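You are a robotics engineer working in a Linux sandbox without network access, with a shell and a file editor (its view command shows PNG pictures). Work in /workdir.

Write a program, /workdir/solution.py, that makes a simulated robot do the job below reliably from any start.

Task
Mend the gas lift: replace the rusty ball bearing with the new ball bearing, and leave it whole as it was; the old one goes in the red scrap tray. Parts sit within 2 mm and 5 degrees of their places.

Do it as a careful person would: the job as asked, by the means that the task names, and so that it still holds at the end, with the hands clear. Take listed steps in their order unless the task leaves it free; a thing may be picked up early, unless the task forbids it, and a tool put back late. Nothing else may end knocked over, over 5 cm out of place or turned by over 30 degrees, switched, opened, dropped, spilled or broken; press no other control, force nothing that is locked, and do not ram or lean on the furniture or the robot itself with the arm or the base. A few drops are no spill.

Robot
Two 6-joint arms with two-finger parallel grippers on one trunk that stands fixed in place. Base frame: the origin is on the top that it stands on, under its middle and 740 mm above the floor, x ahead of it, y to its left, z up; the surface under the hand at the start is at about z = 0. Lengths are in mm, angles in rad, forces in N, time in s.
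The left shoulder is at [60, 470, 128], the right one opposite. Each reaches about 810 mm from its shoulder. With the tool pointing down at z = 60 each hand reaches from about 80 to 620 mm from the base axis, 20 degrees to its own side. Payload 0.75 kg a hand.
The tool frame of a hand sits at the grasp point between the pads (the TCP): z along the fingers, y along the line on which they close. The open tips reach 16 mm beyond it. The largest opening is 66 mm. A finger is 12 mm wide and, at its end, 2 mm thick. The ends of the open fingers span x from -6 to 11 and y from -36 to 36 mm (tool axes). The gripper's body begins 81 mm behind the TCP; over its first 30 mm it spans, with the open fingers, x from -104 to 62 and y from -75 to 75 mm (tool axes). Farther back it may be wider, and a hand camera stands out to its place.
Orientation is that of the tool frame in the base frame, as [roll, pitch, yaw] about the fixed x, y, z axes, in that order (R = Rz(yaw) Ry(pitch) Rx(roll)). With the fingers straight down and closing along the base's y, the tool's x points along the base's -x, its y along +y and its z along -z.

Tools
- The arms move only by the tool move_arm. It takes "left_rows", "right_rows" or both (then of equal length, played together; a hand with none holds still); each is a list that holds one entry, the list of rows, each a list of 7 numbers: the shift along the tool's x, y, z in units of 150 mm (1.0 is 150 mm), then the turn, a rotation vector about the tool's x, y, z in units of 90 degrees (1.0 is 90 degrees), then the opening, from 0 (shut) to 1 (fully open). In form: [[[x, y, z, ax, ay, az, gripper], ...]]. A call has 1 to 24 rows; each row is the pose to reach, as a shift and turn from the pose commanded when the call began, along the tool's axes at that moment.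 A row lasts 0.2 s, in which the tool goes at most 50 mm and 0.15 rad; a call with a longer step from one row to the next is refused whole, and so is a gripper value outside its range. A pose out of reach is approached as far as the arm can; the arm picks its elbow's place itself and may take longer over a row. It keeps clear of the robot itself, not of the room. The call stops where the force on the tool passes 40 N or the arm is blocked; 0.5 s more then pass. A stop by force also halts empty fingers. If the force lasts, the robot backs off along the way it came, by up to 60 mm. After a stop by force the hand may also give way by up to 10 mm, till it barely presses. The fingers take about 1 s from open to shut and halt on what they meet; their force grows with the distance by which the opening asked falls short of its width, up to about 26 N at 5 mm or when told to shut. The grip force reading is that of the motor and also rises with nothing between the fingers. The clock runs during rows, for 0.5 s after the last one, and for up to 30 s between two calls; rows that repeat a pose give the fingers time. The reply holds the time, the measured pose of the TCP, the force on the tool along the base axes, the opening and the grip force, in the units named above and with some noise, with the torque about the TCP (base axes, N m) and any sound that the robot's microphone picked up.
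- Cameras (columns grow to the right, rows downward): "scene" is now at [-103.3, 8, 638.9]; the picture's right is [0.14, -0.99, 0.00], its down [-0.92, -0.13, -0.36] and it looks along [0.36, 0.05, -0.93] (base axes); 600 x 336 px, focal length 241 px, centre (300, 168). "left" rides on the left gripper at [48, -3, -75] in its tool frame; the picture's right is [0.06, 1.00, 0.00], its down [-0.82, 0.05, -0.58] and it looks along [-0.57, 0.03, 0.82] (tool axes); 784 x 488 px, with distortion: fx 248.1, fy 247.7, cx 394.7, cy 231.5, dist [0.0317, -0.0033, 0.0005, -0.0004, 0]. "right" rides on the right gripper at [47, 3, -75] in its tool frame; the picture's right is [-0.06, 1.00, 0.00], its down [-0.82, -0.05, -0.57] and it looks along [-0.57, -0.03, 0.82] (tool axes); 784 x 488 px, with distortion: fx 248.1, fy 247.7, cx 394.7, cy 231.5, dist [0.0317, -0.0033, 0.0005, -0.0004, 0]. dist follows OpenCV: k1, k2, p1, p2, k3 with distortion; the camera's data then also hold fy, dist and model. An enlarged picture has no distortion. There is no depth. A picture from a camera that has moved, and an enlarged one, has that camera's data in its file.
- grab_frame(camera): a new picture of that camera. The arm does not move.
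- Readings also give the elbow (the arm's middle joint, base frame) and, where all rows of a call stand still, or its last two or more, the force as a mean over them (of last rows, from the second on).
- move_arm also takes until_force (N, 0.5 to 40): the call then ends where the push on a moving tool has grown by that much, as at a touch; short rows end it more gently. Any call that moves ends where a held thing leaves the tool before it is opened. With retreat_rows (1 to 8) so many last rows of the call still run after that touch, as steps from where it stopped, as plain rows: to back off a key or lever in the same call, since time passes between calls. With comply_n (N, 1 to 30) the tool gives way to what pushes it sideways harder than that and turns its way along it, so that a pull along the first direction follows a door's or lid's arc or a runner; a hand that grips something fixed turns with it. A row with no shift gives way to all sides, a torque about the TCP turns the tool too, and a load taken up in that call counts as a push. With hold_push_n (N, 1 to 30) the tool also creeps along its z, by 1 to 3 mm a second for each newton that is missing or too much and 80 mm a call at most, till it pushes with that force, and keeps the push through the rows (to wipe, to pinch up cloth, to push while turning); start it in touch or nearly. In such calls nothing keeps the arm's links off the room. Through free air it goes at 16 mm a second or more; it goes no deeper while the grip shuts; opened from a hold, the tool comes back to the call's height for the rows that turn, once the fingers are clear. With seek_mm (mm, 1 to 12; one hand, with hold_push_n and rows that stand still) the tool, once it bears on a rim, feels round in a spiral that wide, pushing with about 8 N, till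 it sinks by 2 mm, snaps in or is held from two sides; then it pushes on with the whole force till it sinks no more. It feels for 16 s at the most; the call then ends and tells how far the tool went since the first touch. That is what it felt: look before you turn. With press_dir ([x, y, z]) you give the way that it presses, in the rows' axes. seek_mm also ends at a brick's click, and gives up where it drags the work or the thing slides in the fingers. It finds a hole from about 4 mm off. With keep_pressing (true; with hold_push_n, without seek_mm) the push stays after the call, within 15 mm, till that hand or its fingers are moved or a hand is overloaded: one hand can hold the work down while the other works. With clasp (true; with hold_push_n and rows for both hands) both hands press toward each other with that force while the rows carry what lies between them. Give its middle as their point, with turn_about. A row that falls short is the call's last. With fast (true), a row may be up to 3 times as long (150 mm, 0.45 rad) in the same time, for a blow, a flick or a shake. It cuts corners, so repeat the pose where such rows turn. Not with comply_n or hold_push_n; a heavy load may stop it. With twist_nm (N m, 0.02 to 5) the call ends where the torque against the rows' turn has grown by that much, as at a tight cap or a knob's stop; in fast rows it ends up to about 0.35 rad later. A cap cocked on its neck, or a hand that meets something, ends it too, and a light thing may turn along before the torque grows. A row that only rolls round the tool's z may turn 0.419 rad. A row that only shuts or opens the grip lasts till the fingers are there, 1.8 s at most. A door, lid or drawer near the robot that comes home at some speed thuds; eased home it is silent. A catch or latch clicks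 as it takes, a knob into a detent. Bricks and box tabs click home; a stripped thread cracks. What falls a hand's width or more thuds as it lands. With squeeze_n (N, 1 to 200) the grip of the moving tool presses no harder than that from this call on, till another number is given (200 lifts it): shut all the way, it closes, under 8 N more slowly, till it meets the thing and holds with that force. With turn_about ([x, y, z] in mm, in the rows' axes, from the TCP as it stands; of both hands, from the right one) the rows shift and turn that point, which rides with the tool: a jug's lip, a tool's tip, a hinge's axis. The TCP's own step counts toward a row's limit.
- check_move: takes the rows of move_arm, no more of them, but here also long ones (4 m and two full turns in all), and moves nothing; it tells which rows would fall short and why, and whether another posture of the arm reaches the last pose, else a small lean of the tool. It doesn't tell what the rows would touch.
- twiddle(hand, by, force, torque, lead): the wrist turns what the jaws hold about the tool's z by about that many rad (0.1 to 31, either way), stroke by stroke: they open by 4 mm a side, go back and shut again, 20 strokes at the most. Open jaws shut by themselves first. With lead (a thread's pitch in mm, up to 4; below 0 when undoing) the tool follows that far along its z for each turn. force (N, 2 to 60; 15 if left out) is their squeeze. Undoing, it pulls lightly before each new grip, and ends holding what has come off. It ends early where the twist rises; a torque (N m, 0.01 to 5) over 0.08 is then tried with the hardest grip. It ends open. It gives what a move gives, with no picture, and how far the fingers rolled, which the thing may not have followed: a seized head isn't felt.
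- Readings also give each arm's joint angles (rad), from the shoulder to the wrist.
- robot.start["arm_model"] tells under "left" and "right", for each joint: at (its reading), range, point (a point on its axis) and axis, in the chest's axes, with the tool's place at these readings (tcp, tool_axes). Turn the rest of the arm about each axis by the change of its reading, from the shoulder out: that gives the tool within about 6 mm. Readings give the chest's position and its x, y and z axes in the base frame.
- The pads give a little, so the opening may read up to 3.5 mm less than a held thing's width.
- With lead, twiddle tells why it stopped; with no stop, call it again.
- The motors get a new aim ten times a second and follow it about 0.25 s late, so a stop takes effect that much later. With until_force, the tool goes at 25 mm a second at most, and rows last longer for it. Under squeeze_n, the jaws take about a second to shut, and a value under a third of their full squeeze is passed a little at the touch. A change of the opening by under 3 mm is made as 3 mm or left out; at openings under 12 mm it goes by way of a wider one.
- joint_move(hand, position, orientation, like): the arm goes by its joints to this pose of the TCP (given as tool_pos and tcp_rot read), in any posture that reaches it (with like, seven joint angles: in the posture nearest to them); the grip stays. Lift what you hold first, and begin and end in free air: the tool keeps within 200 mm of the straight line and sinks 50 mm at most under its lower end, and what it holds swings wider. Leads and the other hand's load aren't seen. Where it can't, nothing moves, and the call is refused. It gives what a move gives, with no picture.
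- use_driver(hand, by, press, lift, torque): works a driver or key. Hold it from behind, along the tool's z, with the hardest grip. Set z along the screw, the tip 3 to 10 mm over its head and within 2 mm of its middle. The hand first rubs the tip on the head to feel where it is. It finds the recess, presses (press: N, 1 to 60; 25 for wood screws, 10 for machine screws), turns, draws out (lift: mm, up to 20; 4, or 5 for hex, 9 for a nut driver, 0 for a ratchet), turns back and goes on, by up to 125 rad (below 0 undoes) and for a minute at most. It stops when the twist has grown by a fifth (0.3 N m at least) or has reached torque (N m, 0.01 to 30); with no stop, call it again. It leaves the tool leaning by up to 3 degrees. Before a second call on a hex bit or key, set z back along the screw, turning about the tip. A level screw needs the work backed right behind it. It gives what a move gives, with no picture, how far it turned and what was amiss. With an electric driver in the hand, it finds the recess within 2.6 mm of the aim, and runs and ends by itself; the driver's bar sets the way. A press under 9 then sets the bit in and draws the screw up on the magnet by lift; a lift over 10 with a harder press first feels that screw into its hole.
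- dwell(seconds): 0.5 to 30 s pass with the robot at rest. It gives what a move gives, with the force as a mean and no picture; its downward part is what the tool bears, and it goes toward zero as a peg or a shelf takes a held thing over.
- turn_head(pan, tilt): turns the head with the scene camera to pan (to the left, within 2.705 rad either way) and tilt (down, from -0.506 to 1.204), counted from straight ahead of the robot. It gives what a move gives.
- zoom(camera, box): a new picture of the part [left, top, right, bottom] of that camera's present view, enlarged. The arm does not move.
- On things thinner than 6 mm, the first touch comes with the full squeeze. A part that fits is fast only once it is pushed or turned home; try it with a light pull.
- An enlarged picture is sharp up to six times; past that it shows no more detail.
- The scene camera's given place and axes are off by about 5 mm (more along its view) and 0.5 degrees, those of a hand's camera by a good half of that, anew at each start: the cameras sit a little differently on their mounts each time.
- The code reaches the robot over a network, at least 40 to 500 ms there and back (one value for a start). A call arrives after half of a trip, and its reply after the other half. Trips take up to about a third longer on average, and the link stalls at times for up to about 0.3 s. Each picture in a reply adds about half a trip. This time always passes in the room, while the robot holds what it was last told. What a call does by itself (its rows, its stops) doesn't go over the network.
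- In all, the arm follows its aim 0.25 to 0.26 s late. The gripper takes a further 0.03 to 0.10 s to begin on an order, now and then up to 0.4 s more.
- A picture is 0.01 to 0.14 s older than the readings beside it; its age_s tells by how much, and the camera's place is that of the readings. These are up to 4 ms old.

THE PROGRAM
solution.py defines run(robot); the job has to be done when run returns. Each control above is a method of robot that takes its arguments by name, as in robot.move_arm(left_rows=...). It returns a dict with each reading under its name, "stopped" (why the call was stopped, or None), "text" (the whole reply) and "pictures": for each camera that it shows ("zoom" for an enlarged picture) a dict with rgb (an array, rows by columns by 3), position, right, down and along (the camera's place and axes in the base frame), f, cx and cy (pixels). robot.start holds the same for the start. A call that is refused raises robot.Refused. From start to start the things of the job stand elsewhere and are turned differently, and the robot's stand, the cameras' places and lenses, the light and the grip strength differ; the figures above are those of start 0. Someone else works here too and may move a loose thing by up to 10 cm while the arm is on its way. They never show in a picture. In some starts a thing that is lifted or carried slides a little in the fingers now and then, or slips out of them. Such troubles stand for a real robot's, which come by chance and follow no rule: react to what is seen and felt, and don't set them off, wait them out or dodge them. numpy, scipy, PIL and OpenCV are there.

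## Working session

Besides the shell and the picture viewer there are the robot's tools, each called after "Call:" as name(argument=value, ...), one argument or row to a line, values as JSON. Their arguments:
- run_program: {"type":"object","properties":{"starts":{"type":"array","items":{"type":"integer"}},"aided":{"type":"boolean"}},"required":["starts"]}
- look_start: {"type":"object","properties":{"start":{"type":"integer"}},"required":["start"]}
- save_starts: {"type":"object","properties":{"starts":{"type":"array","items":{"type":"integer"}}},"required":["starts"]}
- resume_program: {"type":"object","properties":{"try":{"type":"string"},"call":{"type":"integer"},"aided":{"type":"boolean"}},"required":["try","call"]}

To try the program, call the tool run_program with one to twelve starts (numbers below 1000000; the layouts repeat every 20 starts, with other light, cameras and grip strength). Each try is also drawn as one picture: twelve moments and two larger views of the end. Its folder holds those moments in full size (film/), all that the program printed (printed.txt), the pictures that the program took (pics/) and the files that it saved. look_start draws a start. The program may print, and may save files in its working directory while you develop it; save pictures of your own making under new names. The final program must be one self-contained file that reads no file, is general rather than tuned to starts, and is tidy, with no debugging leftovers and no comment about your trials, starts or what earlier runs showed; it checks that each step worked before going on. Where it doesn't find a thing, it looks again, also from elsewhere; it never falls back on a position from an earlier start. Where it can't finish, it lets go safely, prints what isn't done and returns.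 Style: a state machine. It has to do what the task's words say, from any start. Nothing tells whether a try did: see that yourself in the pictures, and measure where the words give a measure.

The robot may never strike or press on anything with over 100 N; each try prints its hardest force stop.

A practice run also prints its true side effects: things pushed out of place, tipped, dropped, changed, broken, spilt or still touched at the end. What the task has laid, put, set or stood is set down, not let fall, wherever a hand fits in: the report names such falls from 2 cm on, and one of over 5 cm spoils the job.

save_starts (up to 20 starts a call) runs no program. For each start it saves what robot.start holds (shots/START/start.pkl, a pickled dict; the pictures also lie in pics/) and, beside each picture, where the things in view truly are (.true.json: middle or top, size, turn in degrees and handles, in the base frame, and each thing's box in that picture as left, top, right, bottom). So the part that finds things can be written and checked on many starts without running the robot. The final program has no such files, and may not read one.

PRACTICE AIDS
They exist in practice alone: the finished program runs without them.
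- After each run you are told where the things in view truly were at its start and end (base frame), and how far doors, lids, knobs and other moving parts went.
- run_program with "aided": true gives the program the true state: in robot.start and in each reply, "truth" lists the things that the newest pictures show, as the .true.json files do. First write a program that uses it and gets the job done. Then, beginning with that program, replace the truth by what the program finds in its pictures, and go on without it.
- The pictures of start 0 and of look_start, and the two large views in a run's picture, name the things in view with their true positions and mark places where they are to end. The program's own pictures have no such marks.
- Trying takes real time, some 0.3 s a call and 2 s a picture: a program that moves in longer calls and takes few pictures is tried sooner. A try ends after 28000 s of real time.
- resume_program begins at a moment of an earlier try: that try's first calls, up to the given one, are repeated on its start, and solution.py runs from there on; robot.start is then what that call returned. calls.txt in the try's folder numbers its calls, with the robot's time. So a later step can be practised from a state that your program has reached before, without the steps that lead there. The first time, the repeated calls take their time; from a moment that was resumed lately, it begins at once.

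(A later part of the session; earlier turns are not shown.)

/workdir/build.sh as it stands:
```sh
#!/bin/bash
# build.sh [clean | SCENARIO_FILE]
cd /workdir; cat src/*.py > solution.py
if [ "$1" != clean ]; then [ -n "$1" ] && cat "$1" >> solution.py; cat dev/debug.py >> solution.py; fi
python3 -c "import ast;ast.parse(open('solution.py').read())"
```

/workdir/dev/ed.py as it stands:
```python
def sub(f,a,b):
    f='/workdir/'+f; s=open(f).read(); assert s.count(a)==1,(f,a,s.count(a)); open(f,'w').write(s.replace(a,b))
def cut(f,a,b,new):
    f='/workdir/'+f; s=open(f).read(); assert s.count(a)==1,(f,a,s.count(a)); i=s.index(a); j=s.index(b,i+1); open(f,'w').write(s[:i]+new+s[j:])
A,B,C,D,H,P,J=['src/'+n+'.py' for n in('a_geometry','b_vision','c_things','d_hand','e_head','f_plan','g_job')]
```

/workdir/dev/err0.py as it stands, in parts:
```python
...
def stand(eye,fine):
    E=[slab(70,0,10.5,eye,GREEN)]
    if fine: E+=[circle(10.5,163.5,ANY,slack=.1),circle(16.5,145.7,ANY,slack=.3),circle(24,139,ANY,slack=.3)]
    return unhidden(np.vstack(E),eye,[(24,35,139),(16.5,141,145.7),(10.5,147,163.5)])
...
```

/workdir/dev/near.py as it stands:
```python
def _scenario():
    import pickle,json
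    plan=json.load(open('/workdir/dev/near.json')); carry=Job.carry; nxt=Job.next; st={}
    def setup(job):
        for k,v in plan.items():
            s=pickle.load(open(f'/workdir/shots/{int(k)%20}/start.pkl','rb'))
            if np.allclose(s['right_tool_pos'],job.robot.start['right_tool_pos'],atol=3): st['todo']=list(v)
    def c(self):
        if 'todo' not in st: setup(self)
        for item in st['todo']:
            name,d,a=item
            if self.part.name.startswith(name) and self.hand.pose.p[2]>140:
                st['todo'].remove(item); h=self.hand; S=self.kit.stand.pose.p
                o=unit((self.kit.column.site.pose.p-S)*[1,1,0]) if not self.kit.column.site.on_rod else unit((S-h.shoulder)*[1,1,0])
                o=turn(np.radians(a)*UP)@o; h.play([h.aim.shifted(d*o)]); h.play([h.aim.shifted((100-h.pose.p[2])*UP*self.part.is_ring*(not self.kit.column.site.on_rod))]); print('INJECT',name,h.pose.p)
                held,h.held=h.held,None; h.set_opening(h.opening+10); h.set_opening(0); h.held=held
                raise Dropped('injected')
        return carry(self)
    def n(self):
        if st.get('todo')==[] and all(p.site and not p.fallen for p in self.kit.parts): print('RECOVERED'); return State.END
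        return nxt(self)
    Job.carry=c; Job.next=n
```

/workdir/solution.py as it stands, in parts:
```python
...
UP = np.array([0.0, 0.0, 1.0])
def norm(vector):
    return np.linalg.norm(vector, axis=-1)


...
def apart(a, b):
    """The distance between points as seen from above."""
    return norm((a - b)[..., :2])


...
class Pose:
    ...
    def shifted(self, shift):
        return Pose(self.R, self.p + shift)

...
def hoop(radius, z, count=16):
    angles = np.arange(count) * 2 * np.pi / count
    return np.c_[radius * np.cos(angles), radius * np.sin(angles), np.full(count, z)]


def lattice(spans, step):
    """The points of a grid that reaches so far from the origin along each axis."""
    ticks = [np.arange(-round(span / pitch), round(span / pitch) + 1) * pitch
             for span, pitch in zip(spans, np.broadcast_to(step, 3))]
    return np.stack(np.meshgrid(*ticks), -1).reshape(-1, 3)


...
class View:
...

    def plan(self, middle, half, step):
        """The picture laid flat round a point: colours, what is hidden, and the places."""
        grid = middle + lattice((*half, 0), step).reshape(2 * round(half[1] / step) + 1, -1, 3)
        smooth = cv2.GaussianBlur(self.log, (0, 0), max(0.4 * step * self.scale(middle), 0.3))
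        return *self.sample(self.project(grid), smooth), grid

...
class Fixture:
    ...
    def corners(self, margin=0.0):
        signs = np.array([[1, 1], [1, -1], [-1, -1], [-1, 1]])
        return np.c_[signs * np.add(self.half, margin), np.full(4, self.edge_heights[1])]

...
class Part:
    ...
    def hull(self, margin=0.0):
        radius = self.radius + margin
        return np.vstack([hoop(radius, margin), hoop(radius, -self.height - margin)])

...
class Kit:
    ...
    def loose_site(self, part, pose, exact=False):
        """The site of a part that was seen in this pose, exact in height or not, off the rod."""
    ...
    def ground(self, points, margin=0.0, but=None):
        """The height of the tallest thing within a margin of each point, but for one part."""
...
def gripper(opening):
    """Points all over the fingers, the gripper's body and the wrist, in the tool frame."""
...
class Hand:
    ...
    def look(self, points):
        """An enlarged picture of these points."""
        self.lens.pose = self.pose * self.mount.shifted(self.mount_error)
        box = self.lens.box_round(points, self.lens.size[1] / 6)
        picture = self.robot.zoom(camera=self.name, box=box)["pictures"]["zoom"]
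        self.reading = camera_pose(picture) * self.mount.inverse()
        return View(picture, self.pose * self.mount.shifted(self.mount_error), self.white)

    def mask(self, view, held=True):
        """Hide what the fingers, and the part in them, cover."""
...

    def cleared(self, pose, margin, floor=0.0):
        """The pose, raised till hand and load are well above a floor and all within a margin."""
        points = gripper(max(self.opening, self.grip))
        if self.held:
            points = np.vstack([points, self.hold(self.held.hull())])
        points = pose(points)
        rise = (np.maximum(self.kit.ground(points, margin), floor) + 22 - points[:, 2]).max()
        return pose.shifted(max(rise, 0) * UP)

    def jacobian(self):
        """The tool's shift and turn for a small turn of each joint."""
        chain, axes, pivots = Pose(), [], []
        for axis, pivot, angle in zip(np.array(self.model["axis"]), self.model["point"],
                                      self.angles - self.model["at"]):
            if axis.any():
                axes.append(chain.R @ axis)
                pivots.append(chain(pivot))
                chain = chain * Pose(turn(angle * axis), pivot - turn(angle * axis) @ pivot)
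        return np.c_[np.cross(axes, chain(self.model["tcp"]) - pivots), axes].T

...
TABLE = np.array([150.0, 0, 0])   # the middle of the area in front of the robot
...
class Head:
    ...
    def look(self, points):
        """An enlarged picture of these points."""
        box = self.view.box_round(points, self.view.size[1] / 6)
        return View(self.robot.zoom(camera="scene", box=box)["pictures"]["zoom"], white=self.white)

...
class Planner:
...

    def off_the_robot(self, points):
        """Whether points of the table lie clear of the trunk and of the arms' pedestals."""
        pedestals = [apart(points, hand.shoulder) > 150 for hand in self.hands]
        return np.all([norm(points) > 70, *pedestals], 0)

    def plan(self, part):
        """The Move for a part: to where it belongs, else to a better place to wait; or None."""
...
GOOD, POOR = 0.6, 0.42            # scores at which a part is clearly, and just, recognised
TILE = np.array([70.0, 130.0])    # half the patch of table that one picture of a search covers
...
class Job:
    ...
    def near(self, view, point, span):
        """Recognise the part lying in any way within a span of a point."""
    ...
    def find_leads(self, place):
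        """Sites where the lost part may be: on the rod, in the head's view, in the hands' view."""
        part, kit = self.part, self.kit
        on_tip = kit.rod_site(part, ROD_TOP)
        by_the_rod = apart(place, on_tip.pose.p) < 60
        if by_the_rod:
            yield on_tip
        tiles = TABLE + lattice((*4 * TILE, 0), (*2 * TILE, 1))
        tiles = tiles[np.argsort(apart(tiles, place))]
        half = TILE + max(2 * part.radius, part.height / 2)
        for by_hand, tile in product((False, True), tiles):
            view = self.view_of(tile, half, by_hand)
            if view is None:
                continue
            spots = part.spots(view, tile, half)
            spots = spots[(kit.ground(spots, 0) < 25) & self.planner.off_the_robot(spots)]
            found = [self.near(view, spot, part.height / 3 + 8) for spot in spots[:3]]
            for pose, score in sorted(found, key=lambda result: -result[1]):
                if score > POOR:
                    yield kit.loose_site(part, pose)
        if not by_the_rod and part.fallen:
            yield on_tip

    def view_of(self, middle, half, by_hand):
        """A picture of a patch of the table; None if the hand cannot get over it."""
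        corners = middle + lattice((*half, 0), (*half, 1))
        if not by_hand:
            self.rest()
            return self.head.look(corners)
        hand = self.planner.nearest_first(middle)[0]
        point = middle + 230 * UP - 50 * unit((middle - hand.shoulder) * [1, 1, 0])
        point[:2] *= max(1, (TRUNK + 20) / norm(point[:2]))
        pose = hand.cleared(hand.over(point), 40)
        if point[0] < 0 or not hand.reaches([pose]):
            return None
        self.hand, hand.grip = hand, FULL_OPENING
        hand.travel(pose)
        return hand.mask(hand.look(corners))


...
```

Call:
run_program(
  starts=[2,4,11,13,6,9],
  aided=true,
)

```text
start 2: the program ran to its end; ended at 236 s after 218 calls; force stops 0; side effects: none; picture: runs/037_start2/film.png
truly, at the start (base frame, mm): gas lift stand middle [104.0, -193.0, 79.0], turned -129.0 degrees; new ball bearing middle [152.0, 75.0, 27.0], turned -92.0 degrees; lift column middle [104.0, -193.0, 88.0], turned -129.0 degrees; brass end washer middle [104.0, -193.0, 143.0], turned -129.0 degrees; retaining cap middle [104.0, -193.0, 156.0], turned -129.0 degrees; scrap tray top [180.0, 228.0, 4.0], turned -96.0 degrees; gas lift leaflet middle [415.0, -28.0, 133.0], turned -88.0 degrees; red scrap tray middle [180.0, 228.0, 18.0], turned -96.0 degrees
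truly, at the end (base frame, mm): gas lift stand middle [104.0, -193.0, 79.0], turned -129.0 degrees; rod bumper middle [103.0, -193.0, 107.0], turned -130.0 degrees; new ball bearing middle [152.0, 75.0, 27.0], turned -92.0 degrees; bright race washer middle [211.0, -305.0, 3.0], turned -92.0 degrees; lift column middle [293.0, -383.0, 53.0], turned 168.0 degrees; brass end washer middle [185.0, 17.0, 15.0], turned -134.0 degrees; retaining cap middle [197.0, -44.0, 21.0], turned -137.0 degrees; rusty ball bearing middle [103.0, -193.0, 128.0], turned -130.0 degrees; scrap tray top [180.0, 228.0, 4.0], turned -96.0 degrees; bearing board middle [200.0, 23.0, 14.0], turned -92.0 degrees; gas lift leaflet middle [415.0, -28.0, 133.0], turned -88.0 degrees; red scrap tray middle [180.0, 228.0, 18.0], turned -96.0 degrees
INJECT bri [ 150.35 -208.52  111.18]
Trouble in CARRY: injected
RECOVERED real 296 s

start 4: the program ran to its end; ended at 413 s after 321 calls; force stops 0; side effects: none; picture: runs/037_start4/film.png
truly, at the start (base frame, mm): gas lift stand middle [267.0, -285.0, 79.0], turned -111.0 degrees; new ball bearing middle [191.0, 12.0, 27.0], turned -83.0 degrees; lift column middle [267.0, -285.0, 88.0], turned -111.0 degrees; brass end washer middle [267.0, -285.0, 143.0], turned -111.0 degrees; retaining cap middle [267.0, -285.0, 156.0], turned -111.0 degrees; scrap tray top [227.0, 173.0, 4.0], turned -88.0 degrees; gas lift leaflet middle [470.0, -72.0, 133.0], turned -90.0 degrees
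truly, at the end (base frame, mm): gas lift stand middle [267.0, -285.0, 79.0], turned -111.0 degrees; dark race washer middle [266.0, -285.0, 121.0], turned -111.0 degrees; new ball bearing middle [191.0, 12.0, 27.0], turned -83.0 degrees; bright race washer middle [182.0, -51.0, 15.0], turned 11.0 degrees; lift column middle [61.0, -240.0, 53.0], turned -60.0 degrees; brass end washer middle [232.0, -39.0, 15.0], turned -82.0 degrees; retaining cap middle [253.0, -98.0, 21.0], turned -87.0 degrees; rusty ball bearing middle [119.0, -181.0, 5.0], turned 19.0 degrees; scrap tray top [227.0, 173.0, 4.0], turned -88.0 degrees; bearing board middle [246.0, -32.0, 14.0], turned -83.0 degrees; gas lift leaflet middle [470.0, -72.0, 133.0], turned -90.0 degrees; red scrap tray middle [227.0, 173.0, 18.0], turned -88.0 degrees
INJECT bri [ 232.62 -300.17  106.56]
Trouble in CARRY: injected
INJECT rus [ 281.85 -327.85  108.32]
Trouble in CARRY: injected
RECOVERED real 474 s

start 11: the program ran to its end; ended at 807 s after 597 calls; force stops 1, the hardest at 40 N; side effects: none; picture: runs/037_start11/film.png
truly, at the start (base frame, mm): gas lift stand middle [211.0, -219.0, 79.0], turned -93.0 degrees; new ball bearing middle [145.0, 36.0, 27.0], turned -86.0 degrees; lift column middle [211.0, -219.0, 88.0], turned -93.0 degrees; brass end washer middle [211.0, -219.0, 143.0], turned -93.0 degrees; retaining cap middle [211.0, -219.0, 156.0], turned -93.0 degrees; scrap tray top [194.0, 233.0, 4.0], turned -73.0 degrees; red scrap tray middle [194.0, 233.0, 18.0], turned -73.0 degrees
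truly, at the end (base frame, mm): gas lift stand middle [211.0, -219.0, 79.0], turned -93.0 degrees; rod bumper middle [211.0, -219.0, 107.0], turned -92.0 degrees; dark race washer middle [211.0, -219.0, 121.0], turned -92.0 degrees; new ball bearing middle [145.0, 36.0, 27.0], turned -86.0 degrees; bright race washer middle [209.0, -251.0, 27.0], turned -95.0 degrees; lift column middle [252.0, -359.0, 53.0], turned -123.0 degrees; brass end washer middle [183.0, -19.0, 15.0], turned 53.0 degrees; retaining cap middle [83.0, -228.0, 9.0], turned -65.0 degrees; rusty ball bearing middle [211.0, -218.0, 128.0], turned -76.0 degrees; scrap tray top [194.0, 233.0, 4.0], turned -73.0 degrees; red scrap tray middle [194.0, 233.0, 18.0], turned -73.0 degrees
Trouble in INSPECT: the left hand cannot look where the bright washer may be
Trouble in INSPECT: the left hand cannot look where the bright washer may be
Trouble in INSPECT: the left hand cannot look where the bright washer may be
Trouble in INSPECT: the left hand cannot look where the bright washer may be
Not done: not in place on the gas lift: new bearing, bright washer, column, brass washer, retaining cap.
Not done: the rusty bearing is not in the scrap tray. real 869 s

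start 13: the program ran to its end; ended at 314 s after 288 calls; force stops 0; side effects: none; picture: runs/037_start13/film.png
truly, at the start (base frame, mm): gas lift stand middle [233.0, -194.0, 79.0], turned -134.0 degrees; new ball bearing middle [200.0, 79.0, 27.0], turned -83.0 degrees; lift column middle [233.0, -194.0, 88.0], turned -134.0 degrees; brass end washer middle [233.0, -194.0, 143.0], turned -134.0 degrees; retaining cap middle [233.0, -194.0, 156.0], turned -134.0 degrees; scrap tray top [181.0, 273.0, 4.0], turned -82.0 degrees; red scrap tray middle [181.0, 273.0, 18.0], turned -82.0 degrees
truly, at the end (base frame, mm): gas lift stand middle [233.0, -194.0, 79.0], turned -134.0 degrees; new ball bearing middle [200.0, 79.0, 27.0], turned -83.0 degrees; bright race washer middle [193.0, 16.0, 15.0], turned -116.0 degrees; lift column middle [38.0, -197.0, 53.0], turned -97.0 degrees; brass end washer middle [241.0, 26.0, 15.0], turned -121.0 degrees; retaining cap middle [264.0, -29.0, 21.0], turned -126.0 degrees; rusty ball bearing middle [115.0, -97.0, 5.0], turned -38.0 degrees; scrap tray top [181.0, 273.0, 4.0], turned -82.0 degrees; bearing board middle [256.0, 36.0, 14.0], turned -83.0 degrees; gas lift leaflet middle [476.0, 28.0, 133.0], turned -89.0 degrees; red scrap tray middle [181.0, 273.0, 18.0], turned -82.0 degrees
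INJECT rus [ 268.39 -221.17  110.16]
Trouble in CARRY: injected
Trouble in INSPECT: the right hand cannot look where the rusty bearing may be
RECOVERED real 374 s

start 6: the program ran to its end; ended at 312 s after 284 calls; force stops 0; side effects: none; picture: runs/037_start6/film.png
truly, at the start (base frame, mm): gas lift stand middle [155.0, -330.0, 79.0], turned -89.0 degrees; new ball bearing middle [189.0, -17.0, 27.0], turned -81.0 degrees; lift column middle [155.0, -330.0, 88.0], turned -89.0 degrees; brass end washer middle [155.0, -330.0, 143.0], turned -89.0 degrees; retaining cap middle [155.0, -330.0, 156.0], turned -89.0 degrees; scrap tray top [237.0, 181.0, 4.0], turned -74.0 degrees; gas lift leaflet middle [477.0, -90.0, 133.0], turned -88.0 degrees; red scrap tray middle [237.0, 181.0, 18.0], turned -74.0 degrees
truly, at the end (base frame, mm): gas lift stand middle [155.0, -330.0, 79.0], turned -89.0 degrees; rod bumper middle [155.0, -330.0, 107.0], turned -90.0 degrees; new ball bearing middle [189.0, -17.0, 27.0], turned -81.0 degrees; bright race washer middle [301.0, -389.0, 3.0], turned -128.0 degrees; lift column middle [21.0, -166.0, 53.0], turned -51.0 degrees; brass end washer middle [233.0, -67.0, 15.0], turned -155.0 degrees; retaining cap middle [255.0, -127.0, 21.0], turned -84.0 degrees; rusty ball bearing middle [155.0, -330.0, 128.0], turned -90.0 degrees; scrap tray top [237.0, 181.0, 4.0], turned -74.0 degrees; bearing board middle [246.0, -59.0, 14.0], turned -81.0 degrees; gas lift leaflet middle [477.0, -90.0, 133.0], turned -88.0 degrees; red scrap tray middle [237.0, 181.0, 18.0], turned -74.0 degrees
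INJECT bra [ 187.15 -353.91  188.28]
Trouble in CARRY: injected
INJECT bri [ 195.22 -318.57  110.48]
Trouble in CARRY: injected
RECOVERED real 378 s

start 9: the program ran to its end; ended at 351 s after 324 calls; force stops 1, the hardest at 40 N; side effects: none; picture: runs/037_start9/film.png
truly, at the start (base frame, mm): gas lift stand middle [180.0, -162.0, 79.0], turned -118.0 degrees; new ball bearing middle [206.0, 124.0, 27.0], turned -91.0 degrees; lift column middle [180.0, -162.0, 88.0], turned -118.0 degrees; brass end washer middle [180.0, -162.0, 143.0], turned -118.0 degrees; retaining cap middle [180.0, -162.0, 156.0], turned -118.0 degrees; scrap tray top [247.0, 266.0, 4.0], turned -84.0 degrees; red scrap tray middle [247.0, 266.0, 18.0], turned -84.0 degrees; gas lift leaflet middle [471.0, 32.0, 133.0], turned -89.0 degrees
truly, at the end (base frame, mm): gas lift stand middle [180.0, -162.0, 79.0], turned -118.0 degrees; rod bumper middle [180.0, -162.0, 107.0], turned -118.0 degrees; dark race washer middle [180.0, -162.0, 121.0], turned -118.0 degrees; new ball bearing middle [206.0, 124.0, 27.0], turned -91.0 degrees; bright race washer middle [244.0, 61.0, 15.0], turned -113.0 degrees; lift column middle [386.0, -254.0, 53.0], turned -147.0 degrees; brass end washer middle [283.0, -269.0, 3.0], turned -118.0 degrees; retaining cap middle [252.0, 5.0, 21.0], turned -117.0 degrees; rusty ball bearing middle [58.0, -250.0, 5.0], turned 150.0 degrees; scrap tray top [247.0, 266.0, 4.0], turned -84.0 degrees; red scrap tray middle [247.0, 266.0, 18.0], turned -84.0 degrees; bearing board middle [254.0, 72.0, 14.0], turned -91.0 degrees
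INJECT bra [ 164.39 -188.86  192.74]
Trouble in CARRY: injected
INJECT rus [ 147.69 -167.37  109.12]
Trouble in CARRY: injected
Trouble in GRASP: the fingers missed the rusty bearing
RECOVERED real 418 s
```

```bash
cd /workdir && python3 dev/sum2.py 037 40 11 | sed -n '/INJECT bri/,$p' | cut -c1-120 | head -26; grep -h -B3 -A3 "passed its limit" runs/037_start11/log.txt runs/037_start9/log.txt | sed 's/  */ /g' | cut -c1-150
```

```text
  INJECT bri [217 -258 104]
  T [211.0, -218.0, 134] 0 [132.0, 137]
  insp@170 #56 0.00| [218 -224 130 ] lean 0
  sear@173 #59 0.74| [241 -296 5] lean 66
  T [209.0, -251.0, 27] 49 [15.0, 39]
  insp@175 #61 0.00| [234 -284 22] lean 0
  sear@178 #64 0.56| [310 -181 19] lean 54
  insp@180 #66 0.16| [305 -188 23] lean 0
  sear@183 #67 0.80| [-77 -407 18] lean 57
  insp@185 #68 0.15| [-102 -428 13] lean 54
  sear@188 #72 0.75| [106 -25 13 ] lean 72
  insp@192 #74 0.09| [93 -30 16] lean 0
  sear@195 #75 0.68| [315 -80 19] lean 54
  sear@195 #76 0.67| [317 -21 19] lean 57
  insp@197 #79 0.00| [337 -63 9] lean 0
  insp@200 #81 0.13| [333 -41 -0] lean 0
  sear@203 #82 0.49| [62 -655 18] lean 44
  sear@203 #83 0.72| [145 -668 6] lean 43
  sear@203 #84 0.62| [134 -589 6] lean 48
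  Trouble in INSPECT: the right hand cannot look where the bright washer may be
  insp@205 #85 0.00| [134 -591 5 ] lean 0
  Trouble in INSPECT: the right arm fell short
  sear@213 #88 0.77| [228 -667 6] lean 45
  Trouble in INSPECT: the right hand cannot look where the bright washer may be
  sear@215 #89 0.66| [56 -668 6] lean 44
  sear@215 #90 0.81| [-88 -408 18] lean 57
== next bright call 225
== search bright call 225
== inspect bright call 225
 226 mv r 24 [ 110.06 -199.71 166.02] -> [261.8, -592.3, 220.2] F [-1.7, 1.5, -2.4] o 65.9 (right hand): the force on the tool passed its limit
Trouble in INSPECT: the right arm was stopped on its way
== recover bright call 226
 227 mv r 1 [0. 0. 0.] -> [261.8, -592.3, 220.3] F [-2.9, 2.1, -2.3] o 65.9 
--
 280 mv r 2 [-1.37 -1.11 6.3 ] -> [147.6, -174.2, 36.2] F [-9.6, -11.0, 29.2] o 38.5 
 281 mv r 2 [-0.04 1.2 3.62] -> [147.2, -173.9, 36.2] F [-12.8, -14.3, 34.2] o 38.5 
 miss [ 2.13 -0.92 -3.74] 2
 282 mv r 1 [0. 0. 0.] -> [148.8, -172.3, 36.3] F [-2.9, -3.4, 12.8] o 32.9 (right hand): the force on the tool passed its limit 
Trouble in GRASP: the fingers missed the rusty bearing
== recover rusty call 282
 283 mv r 1 [0. 0. 0.] -> [148.2, -174.8, 36.1] F [-0.4, 0.6, -0.1] o 38.5 
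```

```bash
cd /workdir && cat > /tmp/e9.py <<'E'
import sys; sys.path.insert(0,'/workdir/dev')
from ed import *
cut(D,'''    def cleared(''','''    def jacobian''','''    def cleared(self, pose, margin, floor=0.0):
        """The pose, moved off the wall and raised well above a floor and all within a margin."""
        points = gripper(max(self.opening, self.grip))
        if self.held:
            points = np.vstack([points, self.hold(self.held.hull())])
        pose = pose.shifted([0, max(self.wall + 25 - pose(points)[:, 1].min(), 0), 0])
        points = pose(points)
        rise = (np.maximum(self.kit.ground(points, margin), floor) + 22 - points[:, 2]).max()
        return pose.shifted(max(rise, 0) * UP)

''')
cut(P,'''    def off_the_robot''','''    def plan(''','''    def is_open(self, points):
        """Whether points of the table lie clear of the trunk, the arms' pedestals and the wall."""
        clear = [(apart(points, hand.shoulder) > 150) & (points[:, 1] > hand.wall + 25)
                 & (apart(points, hand.shoulder - [150, 0, 0]) > 110) for hand in self.hands]
        return np.all([norm(points) > 70, *clear], 0)

''')
cut(J,'''        if by_the_rod:
            yield on_tip
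        tiles''','''    def view_of''','''        if by_the_rod:
            yield on_tip
        if by_the_rod and part.is_ring:
            view = self.hand.mask(self.hand.look(kit.stand.pose(kit.stand.corners())))
            yield from self.leads_in(view, kit.stand.pose(hoop(48, 0, 6)), 24)
        tiles = TABLE + lattice((*4 * TILE, 0), (*2 * TILE, 1))
        half = TILE + max(2 * part.radius, part.height / 2)
        for by_hand, tile in product((False, True), tiles[np.argsort(apart(tiles, place))]):
            view = self.view_of(tile, half, by_hand)
            if view is not None:
                spots = part.spots(view, tile, half)
                spots = spots[(kit.ground(spots, 0) < 25) & self.planner.is_open(spots)]
                yield from self.leads_in(view, spots[:3], part.height / 3 + 8)
        if not by_the_rod and part.fallen:
            yield on_tip

    def leads_in(self, view, spots, span):
        """Sites, the likeliest first, where the part shows within a span of these spots."""
        part, kit = self.part, self.kit
        found = [self.near(view, spot, span) for spot in spots]
        for pose, score in sorted(found, key=lambda result: -result[1]):
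            site = kit.loose_site(part, pose)
            propped = kit.ground(site.pose.p, part.radius + 12, part) > 0
            if score > POOR and (propped or site.lean < 0.6 or not part.is_ring):
                yield site

''')
E
python3 /tmp/e9.py; ./build.sh clean; awk 'length>100{print FNR": "$0}' solution.py; grep -n "norm((" solution.py | cut -c1-130; echo '{"11":[["bra",42,60],["bri",40,-20]],"3":[["bri",30,0],["rus",30,90]],"8":[["bri",32,60],["rus",30,180]],"15":[["bri",30,-60],["new",30,0]],"17":[["bra",40,0],["bri",30,120]],"1":[["bri",30,180],["rus",30,-90]]}' > dev/near.json; ./build.sh dev/near.py
```

```text
35:    return norm((a - b)[..., :2])
1774:            aligned = share > 0.6 and norm((pose.p - fixture.pose.p) * [1, 1, 2]) < 45
```

Call:
run_program(
  starts=[11,3,8,15,17,1],
  aided=true,
)

```text
start 11: the program ran to its end; ended at 344 s after 288 calls; force stops 0; side effects: none; picture: runs/038_start11/film.png
truly, at the start (base frame, mm): gas lift stand middle [211.0, -219.0, 79.0], turned -93.0 degrees; new ball bearing middle [145.0, 36.0, 27.0], turned -86.0 degrees; lift column middle [211.0, -219.0, 88.0], turned -93.0 degrees; brass end washer middle [211.0, -219.0, 143.0], turned -93.0 degrees; retaining cap middle [211.0, -219.0, 156.0], turned -93.0 degrees; scrap tray top [194.0, 233.0, 4.0], turned -73.0 degrees; red scrap tray middle [194.0, 233.0, 18.0], turned -73.0 degrees
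truly, at the end (base frame, mm): gas lift stand middle [211.0, -219.0, 79.0], turned -93.0 degrees; rod bumper middle [211.0, -218.0, 107.0], turned -93.0 degrees; new ball bearing middle [145.0, 36.0, 27.0], turned -86.0 degrees; bright race washer middle [73.0, -228.0, 3.0], turned 105.0 degrees; lift column middle [413.0, -379.0, 53.0], turned -138.0 degrees; brass end washer middle [183.0, -16.0, 15.0], turned 114.0 degrees; retaining cap middle [202.0, -76.0, 21.0], turned -79.0 degrees; rusty ball bearing middle [211.0, -218.0, 128.0], turned -93.0 degrees; scrap tray top [194.0, 233.0, 4.0], turned -73.0 degrees; bearing board middle [198.0, -10.0, 14.0], turned -86.0 degrees; red scrap tray middle [194.0, 233.0, 18.0], turned -73.0 degrees; gas lift leaflet middle [422.0, 6.0, 133.0], turned -93.0 degrees
INJECT bra [ 203.84 -186.39  188.98]
Trouble in CARRY: injected
INJECT bri [ 218.19 -261.51  104.93]
Trouble in CARRY: injected
RECOVERED real 447 s

start 3: the program ran to its end; ended at 391 s after 309 calls; force stops 1, the hardest at 47 N; side effects: none; picture: runs/038_start3/film.png
truly, at the start (base frame, mm): gas lift stand middle [108.0, -266.0, 79.0], turned -79.0 degrees; new ball bearing middle [155.0, 64.0, 27.0], turned -90.0 degrees; lift column middle [108.0, -266.0, 88.0], turned -79.0 degrees; brass end washer middle [108.0, -266.0, 143.0], turned -79.0 degrees; retaining cap middle [108.0, -266.0, 156.0], turned -79.0 degrees; scrap tray top [159.0, 233.0, 4.0], turned -75.0 degrees; red scrap tray middle [159.0, 233.0, 18.0], turned -75.0 degrees
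truly, at the end (base frame, mm): gas lift stand middle [109.0, -266.0, 79.0], turned -79.0 degrees; dark race washer middle [108.0, -266.0, 121.0], turned -79.0 degrees; new ball bearing middle [155.0, 64.0, 27.0], turned -90.0 degrees; bright race washer middle [65.0, -125.0, 3.0], turned 2.0 degrees; lift column middle [268.0, -475.0, 53.0], turned -151.0 degrees; brass end washer middle [189.0, 8.0, 15.0], turned -79.0 degrees; retaining cap middle [205.0, -52.0, 21.0], turned -82.0 degrees; rusty ball bearing middle [245.0, 14.0, 17.0], turned -60.0 degrees; scrap tray top [159.0, 233.0, 4.0], turned -75.0 degrees; bearing board middle [206.0, 15.0, 14.0], turned -90.0 degrees; gas lift leaflet middle [422.0, -29.0, 133.0], turned -91.0 degrees; red scrap tray middle [159.0, 233.0, 18.0], turned -75.0 degrees
Trouble in CARRY: the brass washer slipped out of the fingers
INJECT bri [ 166.54 -263.64  121.74]
Trouble in CARRY: injected
INJECT rus [ 144.97 -241.44  106.26]
Trouble in CARRY: injected
RECOVERED real 506 s

start 8: the program ran to its end; ended at 242 s after 206 calls; force stops 0; side effects: none; picture: runs/038_start8/film.png
truly, at the start (base frame, mm): gas lift stand middle [151.0, -248.0, 79.0], turned -68.0 degrees; new ball bearing middle [100.0, 15.0, 27.0], turned -90.0 degrees; lift column middle [151.0, -248.0, 88.0], turned -68.0 degrees; brass end washer middle [151.0, -248.0, 143.0], turned -68.0 degrees; retaining cap middle [151.0, -248.0, 156.0], turned -68.0 degrees; scrap tray top [123.0, 168.0, 4.0], turned -77.0 degrees
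truly, at the end (base frame, mm): gas lift stand middle [151.0, -248.0, 79.0], turned -68.0 degrees; rod bumper middle [151.0, -248.0, 107.0], turned -68.0 degrees; dark race washer middle [151.0, -248.0, 121.0], turned -68.0 degrees; new ball bearing middle [100.0, 15.0, 27.0], turned -90.0 degrees; bright race washer middle [192.0, -229.0, 19.0], turned -76.0 degrees; lift column middle [314.0, -434.0, 53.0], turned -129.0 degrees; brass end washer middle [135.0, -46.0, 15.0], turned -56.0 degrees; retaining cap middle [151.0, -103.0, 21.0], turned -60.0 degrees; rusty ball bearing middle [151.0, -248.0, 128.0], turned -68.0 degrees; scrap tray top [123.0, 168.0, 4.0], turned -77.0 degrees
Trouble in CARRY: injected
Trouble in NEXT: there is no way to move the bright washer
Trouble in NEXT: there is no way to move the bright washer
Trouble in NEXT: there is no way to move the bright washer
Not done: not in place on the gas lift: new bearing, bright washer, column, brass washer, retaining cap.
Not done: the rusty bearing is not in the scrap tray. real 346 s

start 15: the program ran to its end; ended at 783 s after 545 calls; force stops 0; side effects: none; picture: runs/038_start15/film.png
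truly, at the start (base frame, mm): gas lift stand middle [216.0, -243.0, 79.0], turned -86.0 degrees; new ball bearing middle [200.0, 121.0, 27.0], turned -98.0 degrees; lift column middle [216.0, -243.0, 88.0], turned -86.0 degrees; brass end washer middle [216.0, -243.0, 143.0], turned -86.0 degrees; retaining cap middle [216.0, -243.0, 156.0], turned -86.0 degrees; scrap tray top [260.0, 283.0, 4.0], turned -112.0 degrees; red scrap tray middle [260.0, 283.0, 18.0], turned -112.0 degrees
truly, at the end (base frame, mm): gas lift stand middle [216.0, -243.0, 79.0], turned -87.0 degrees; lift column middle [216.0, -244.0, 88.0], turned -87.0 degrees; brass end washer middle [216.0, -244.0, 143.0], turned -87.0 degrees; retaining cap middle [216.0, -243.0, 156.0], turned -86.0 degrees; rusty ball bearing middle [257.0, 284.0, 9.0], turned -38.0 degrees; scrap tray top [260.0, 283.0, 4.0], turned -112.0 degrees; red scrap tray middle [260.0, 283.0, 18.0], turned -112.0 degrees
INJECT bri [ 243.28 -271.75  113.98]
Trouble in CARRY: injected
Done: the new bearing is in, the gas lift is whole, the rusty one is in the tray. real 757 s

start 17: the program ran to its end; ended at 340 s after 215 calls; force stops 0; side effects: none; picture: runs/038_start17/film.png
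truly, at the start (base frame, mm): gas lift stand middle [260.0, -303.0, 79.0], turned -108.0 degrees; new ball bearing middle [199.0, -40.0, 27.0], turned -94.0 degrees; lift column middle [260.0, -303.0, 88.0], turned -108.0 degrees; brass end washer middle [260.0, -303.0, 143.0], turned -108.0 degrees; retaining cap middle [260.0, -303.0, 156.0], turned -108.0 degrees; scrap tray top [198.0, 121.0, 4.0], turned -88.0 degrees; gas lift leaflet middle [474.0, -115.0, 133.0], turned -89.0 degrees
truly, at the end (base frame, mm): gas lift stand middle [260.0, -303.0, 79.0], turned -108.0 degrees; rod bumper middle [261.0, -303.0, 107.0], turned -108.0 degrees; new ball bearing middle [200.0, -40.0, 27.0], turned -94.0 degrees; bright race washer middle [132.0, -271.0, 3.0], turned 7.0 degrees; brass end washer middle [229.0, -96.0, 15.0], turned 64.0 degrees; retaining cap middle [239.0, -160.0, 21.0], turned -86.0 degrees; rusty ball bearing middle [261.0, -303.0, 128.0], turned -108.0 degrees; scrap tray top [198.0, 121.0, 4.0], turned -88.0 degrees; bearing board middle [246.0, -94.0, 14.0], turned -94.0 degrees; gas lift leaflet middle [474.0, -115.0, 133.0], turned -89.0 degrees; red scrap tray middle [198.0, 121.0, 18.0], turned -88.0 degrees
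INJECT bra [ 299.39 -279.78  188.86]
Trouble in CARRY: injected
INJECT bri [ 298.   -283.41  107.17]
Trouble in CARRY: injected
RECOVERED real 414 s

start 1: the program ran to its end; ended at 368 s after 260 calls; force stops 0; side effects: none; picture: runs/038_start1/film.png
truly, at the start (base frame, mm): gas lift stand middle [204.0, -151.0, 79.0], turned -124.0 degrees; new ball bearing middle [204.0, 125.0, 27.0], turned -89.0 degrees; lift column middle [204.0, -151.0, 88.0], turned -124.0 degrees; brass end washer middle [204.0, -151.0, 143.0], turned -124.0 degrees; retaining cap middle [204.0, -151.0, 156.0], turned -124.0 degrees; scrap tray top [236.0, 268.0, 4.0], turned -87.0 degrees; gas lift leaflet middle [473.0, 53.0, 133.0], turned -94.0 degrees; red scrap tray middle [236.0, 268.0, 18.0], turned -87.0 degrees; bearing board middle [255.0, 76.0, 14.0], turned -89.0 degrees
truly, at the end (base frame, mm): gas lift stand middle [204.0, -152.0, 79.0], turned -124.0 degrees; dark race washer middle [204.0, -151.0, 121.0], turned -132.0 degrees; new ball bearing middle [204.0, 125.0, 27.0], turned -89.0 degrees; bright race washer middle [73.0, -223.0, 3.0], turned -143.0 degrees; lift column middle [310.0, -262.0, 53.0], turned -150.0 degrees; brass end washer middle [239.0, 69.0, 15.0], turned -117.0 degrees; retaining cap middle [254.0, 9.0, 21.0], turned -121.0 degrees; rusty ball bearing middle [510.0, -277.0, 5.0], turned -1.0 degrees; scrap tray top [236.0, 268.0, 4.0], turned -87.0 degrees; gas lift leaflet middle [473.0, 53.0, 133.0], turned -94.0 degrees; red scrap tray middle [236.0, 268.0, 18.0], turned -87.0 degrees
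INJECT bri [ 178.22 -127.82  110.65]
Trouble in CARRY: injected
INJECT rus [ 194.03 -177.57  106.01]
Trouble in CARRY: injected
RECOVERED real 470 s
```

```bash
cd /workdir && cat build.sh && ./build.sh && wc -l src/*.py solution.py && ls
```

```text
#!/bin/bash
# build.sh [clean | SCENARIO_FILE]
cd /workdir; cat src/*.py > solution.py
if [ "$1" != clean ]; then [ -n "$1" ] && cat "$1" >> solution.py; cat dev/debug.py >> solution.py; fi
python3 -c "import ast;ast.parse(open('solution.py').read())"
   123 src/a_geometry.py
   223 src/b_vision.py
   318 src/c_things.py
   402 src/d_hand.py
    83 src/e_head.py
   227 src/f_plan.py
   534 src/g_job.py
  2017 solution.py
  3927 total
build.sh
dev
m.png
m1.png
m2.png
m3.png
pics
runs
shots
solution.py
src
start0
```

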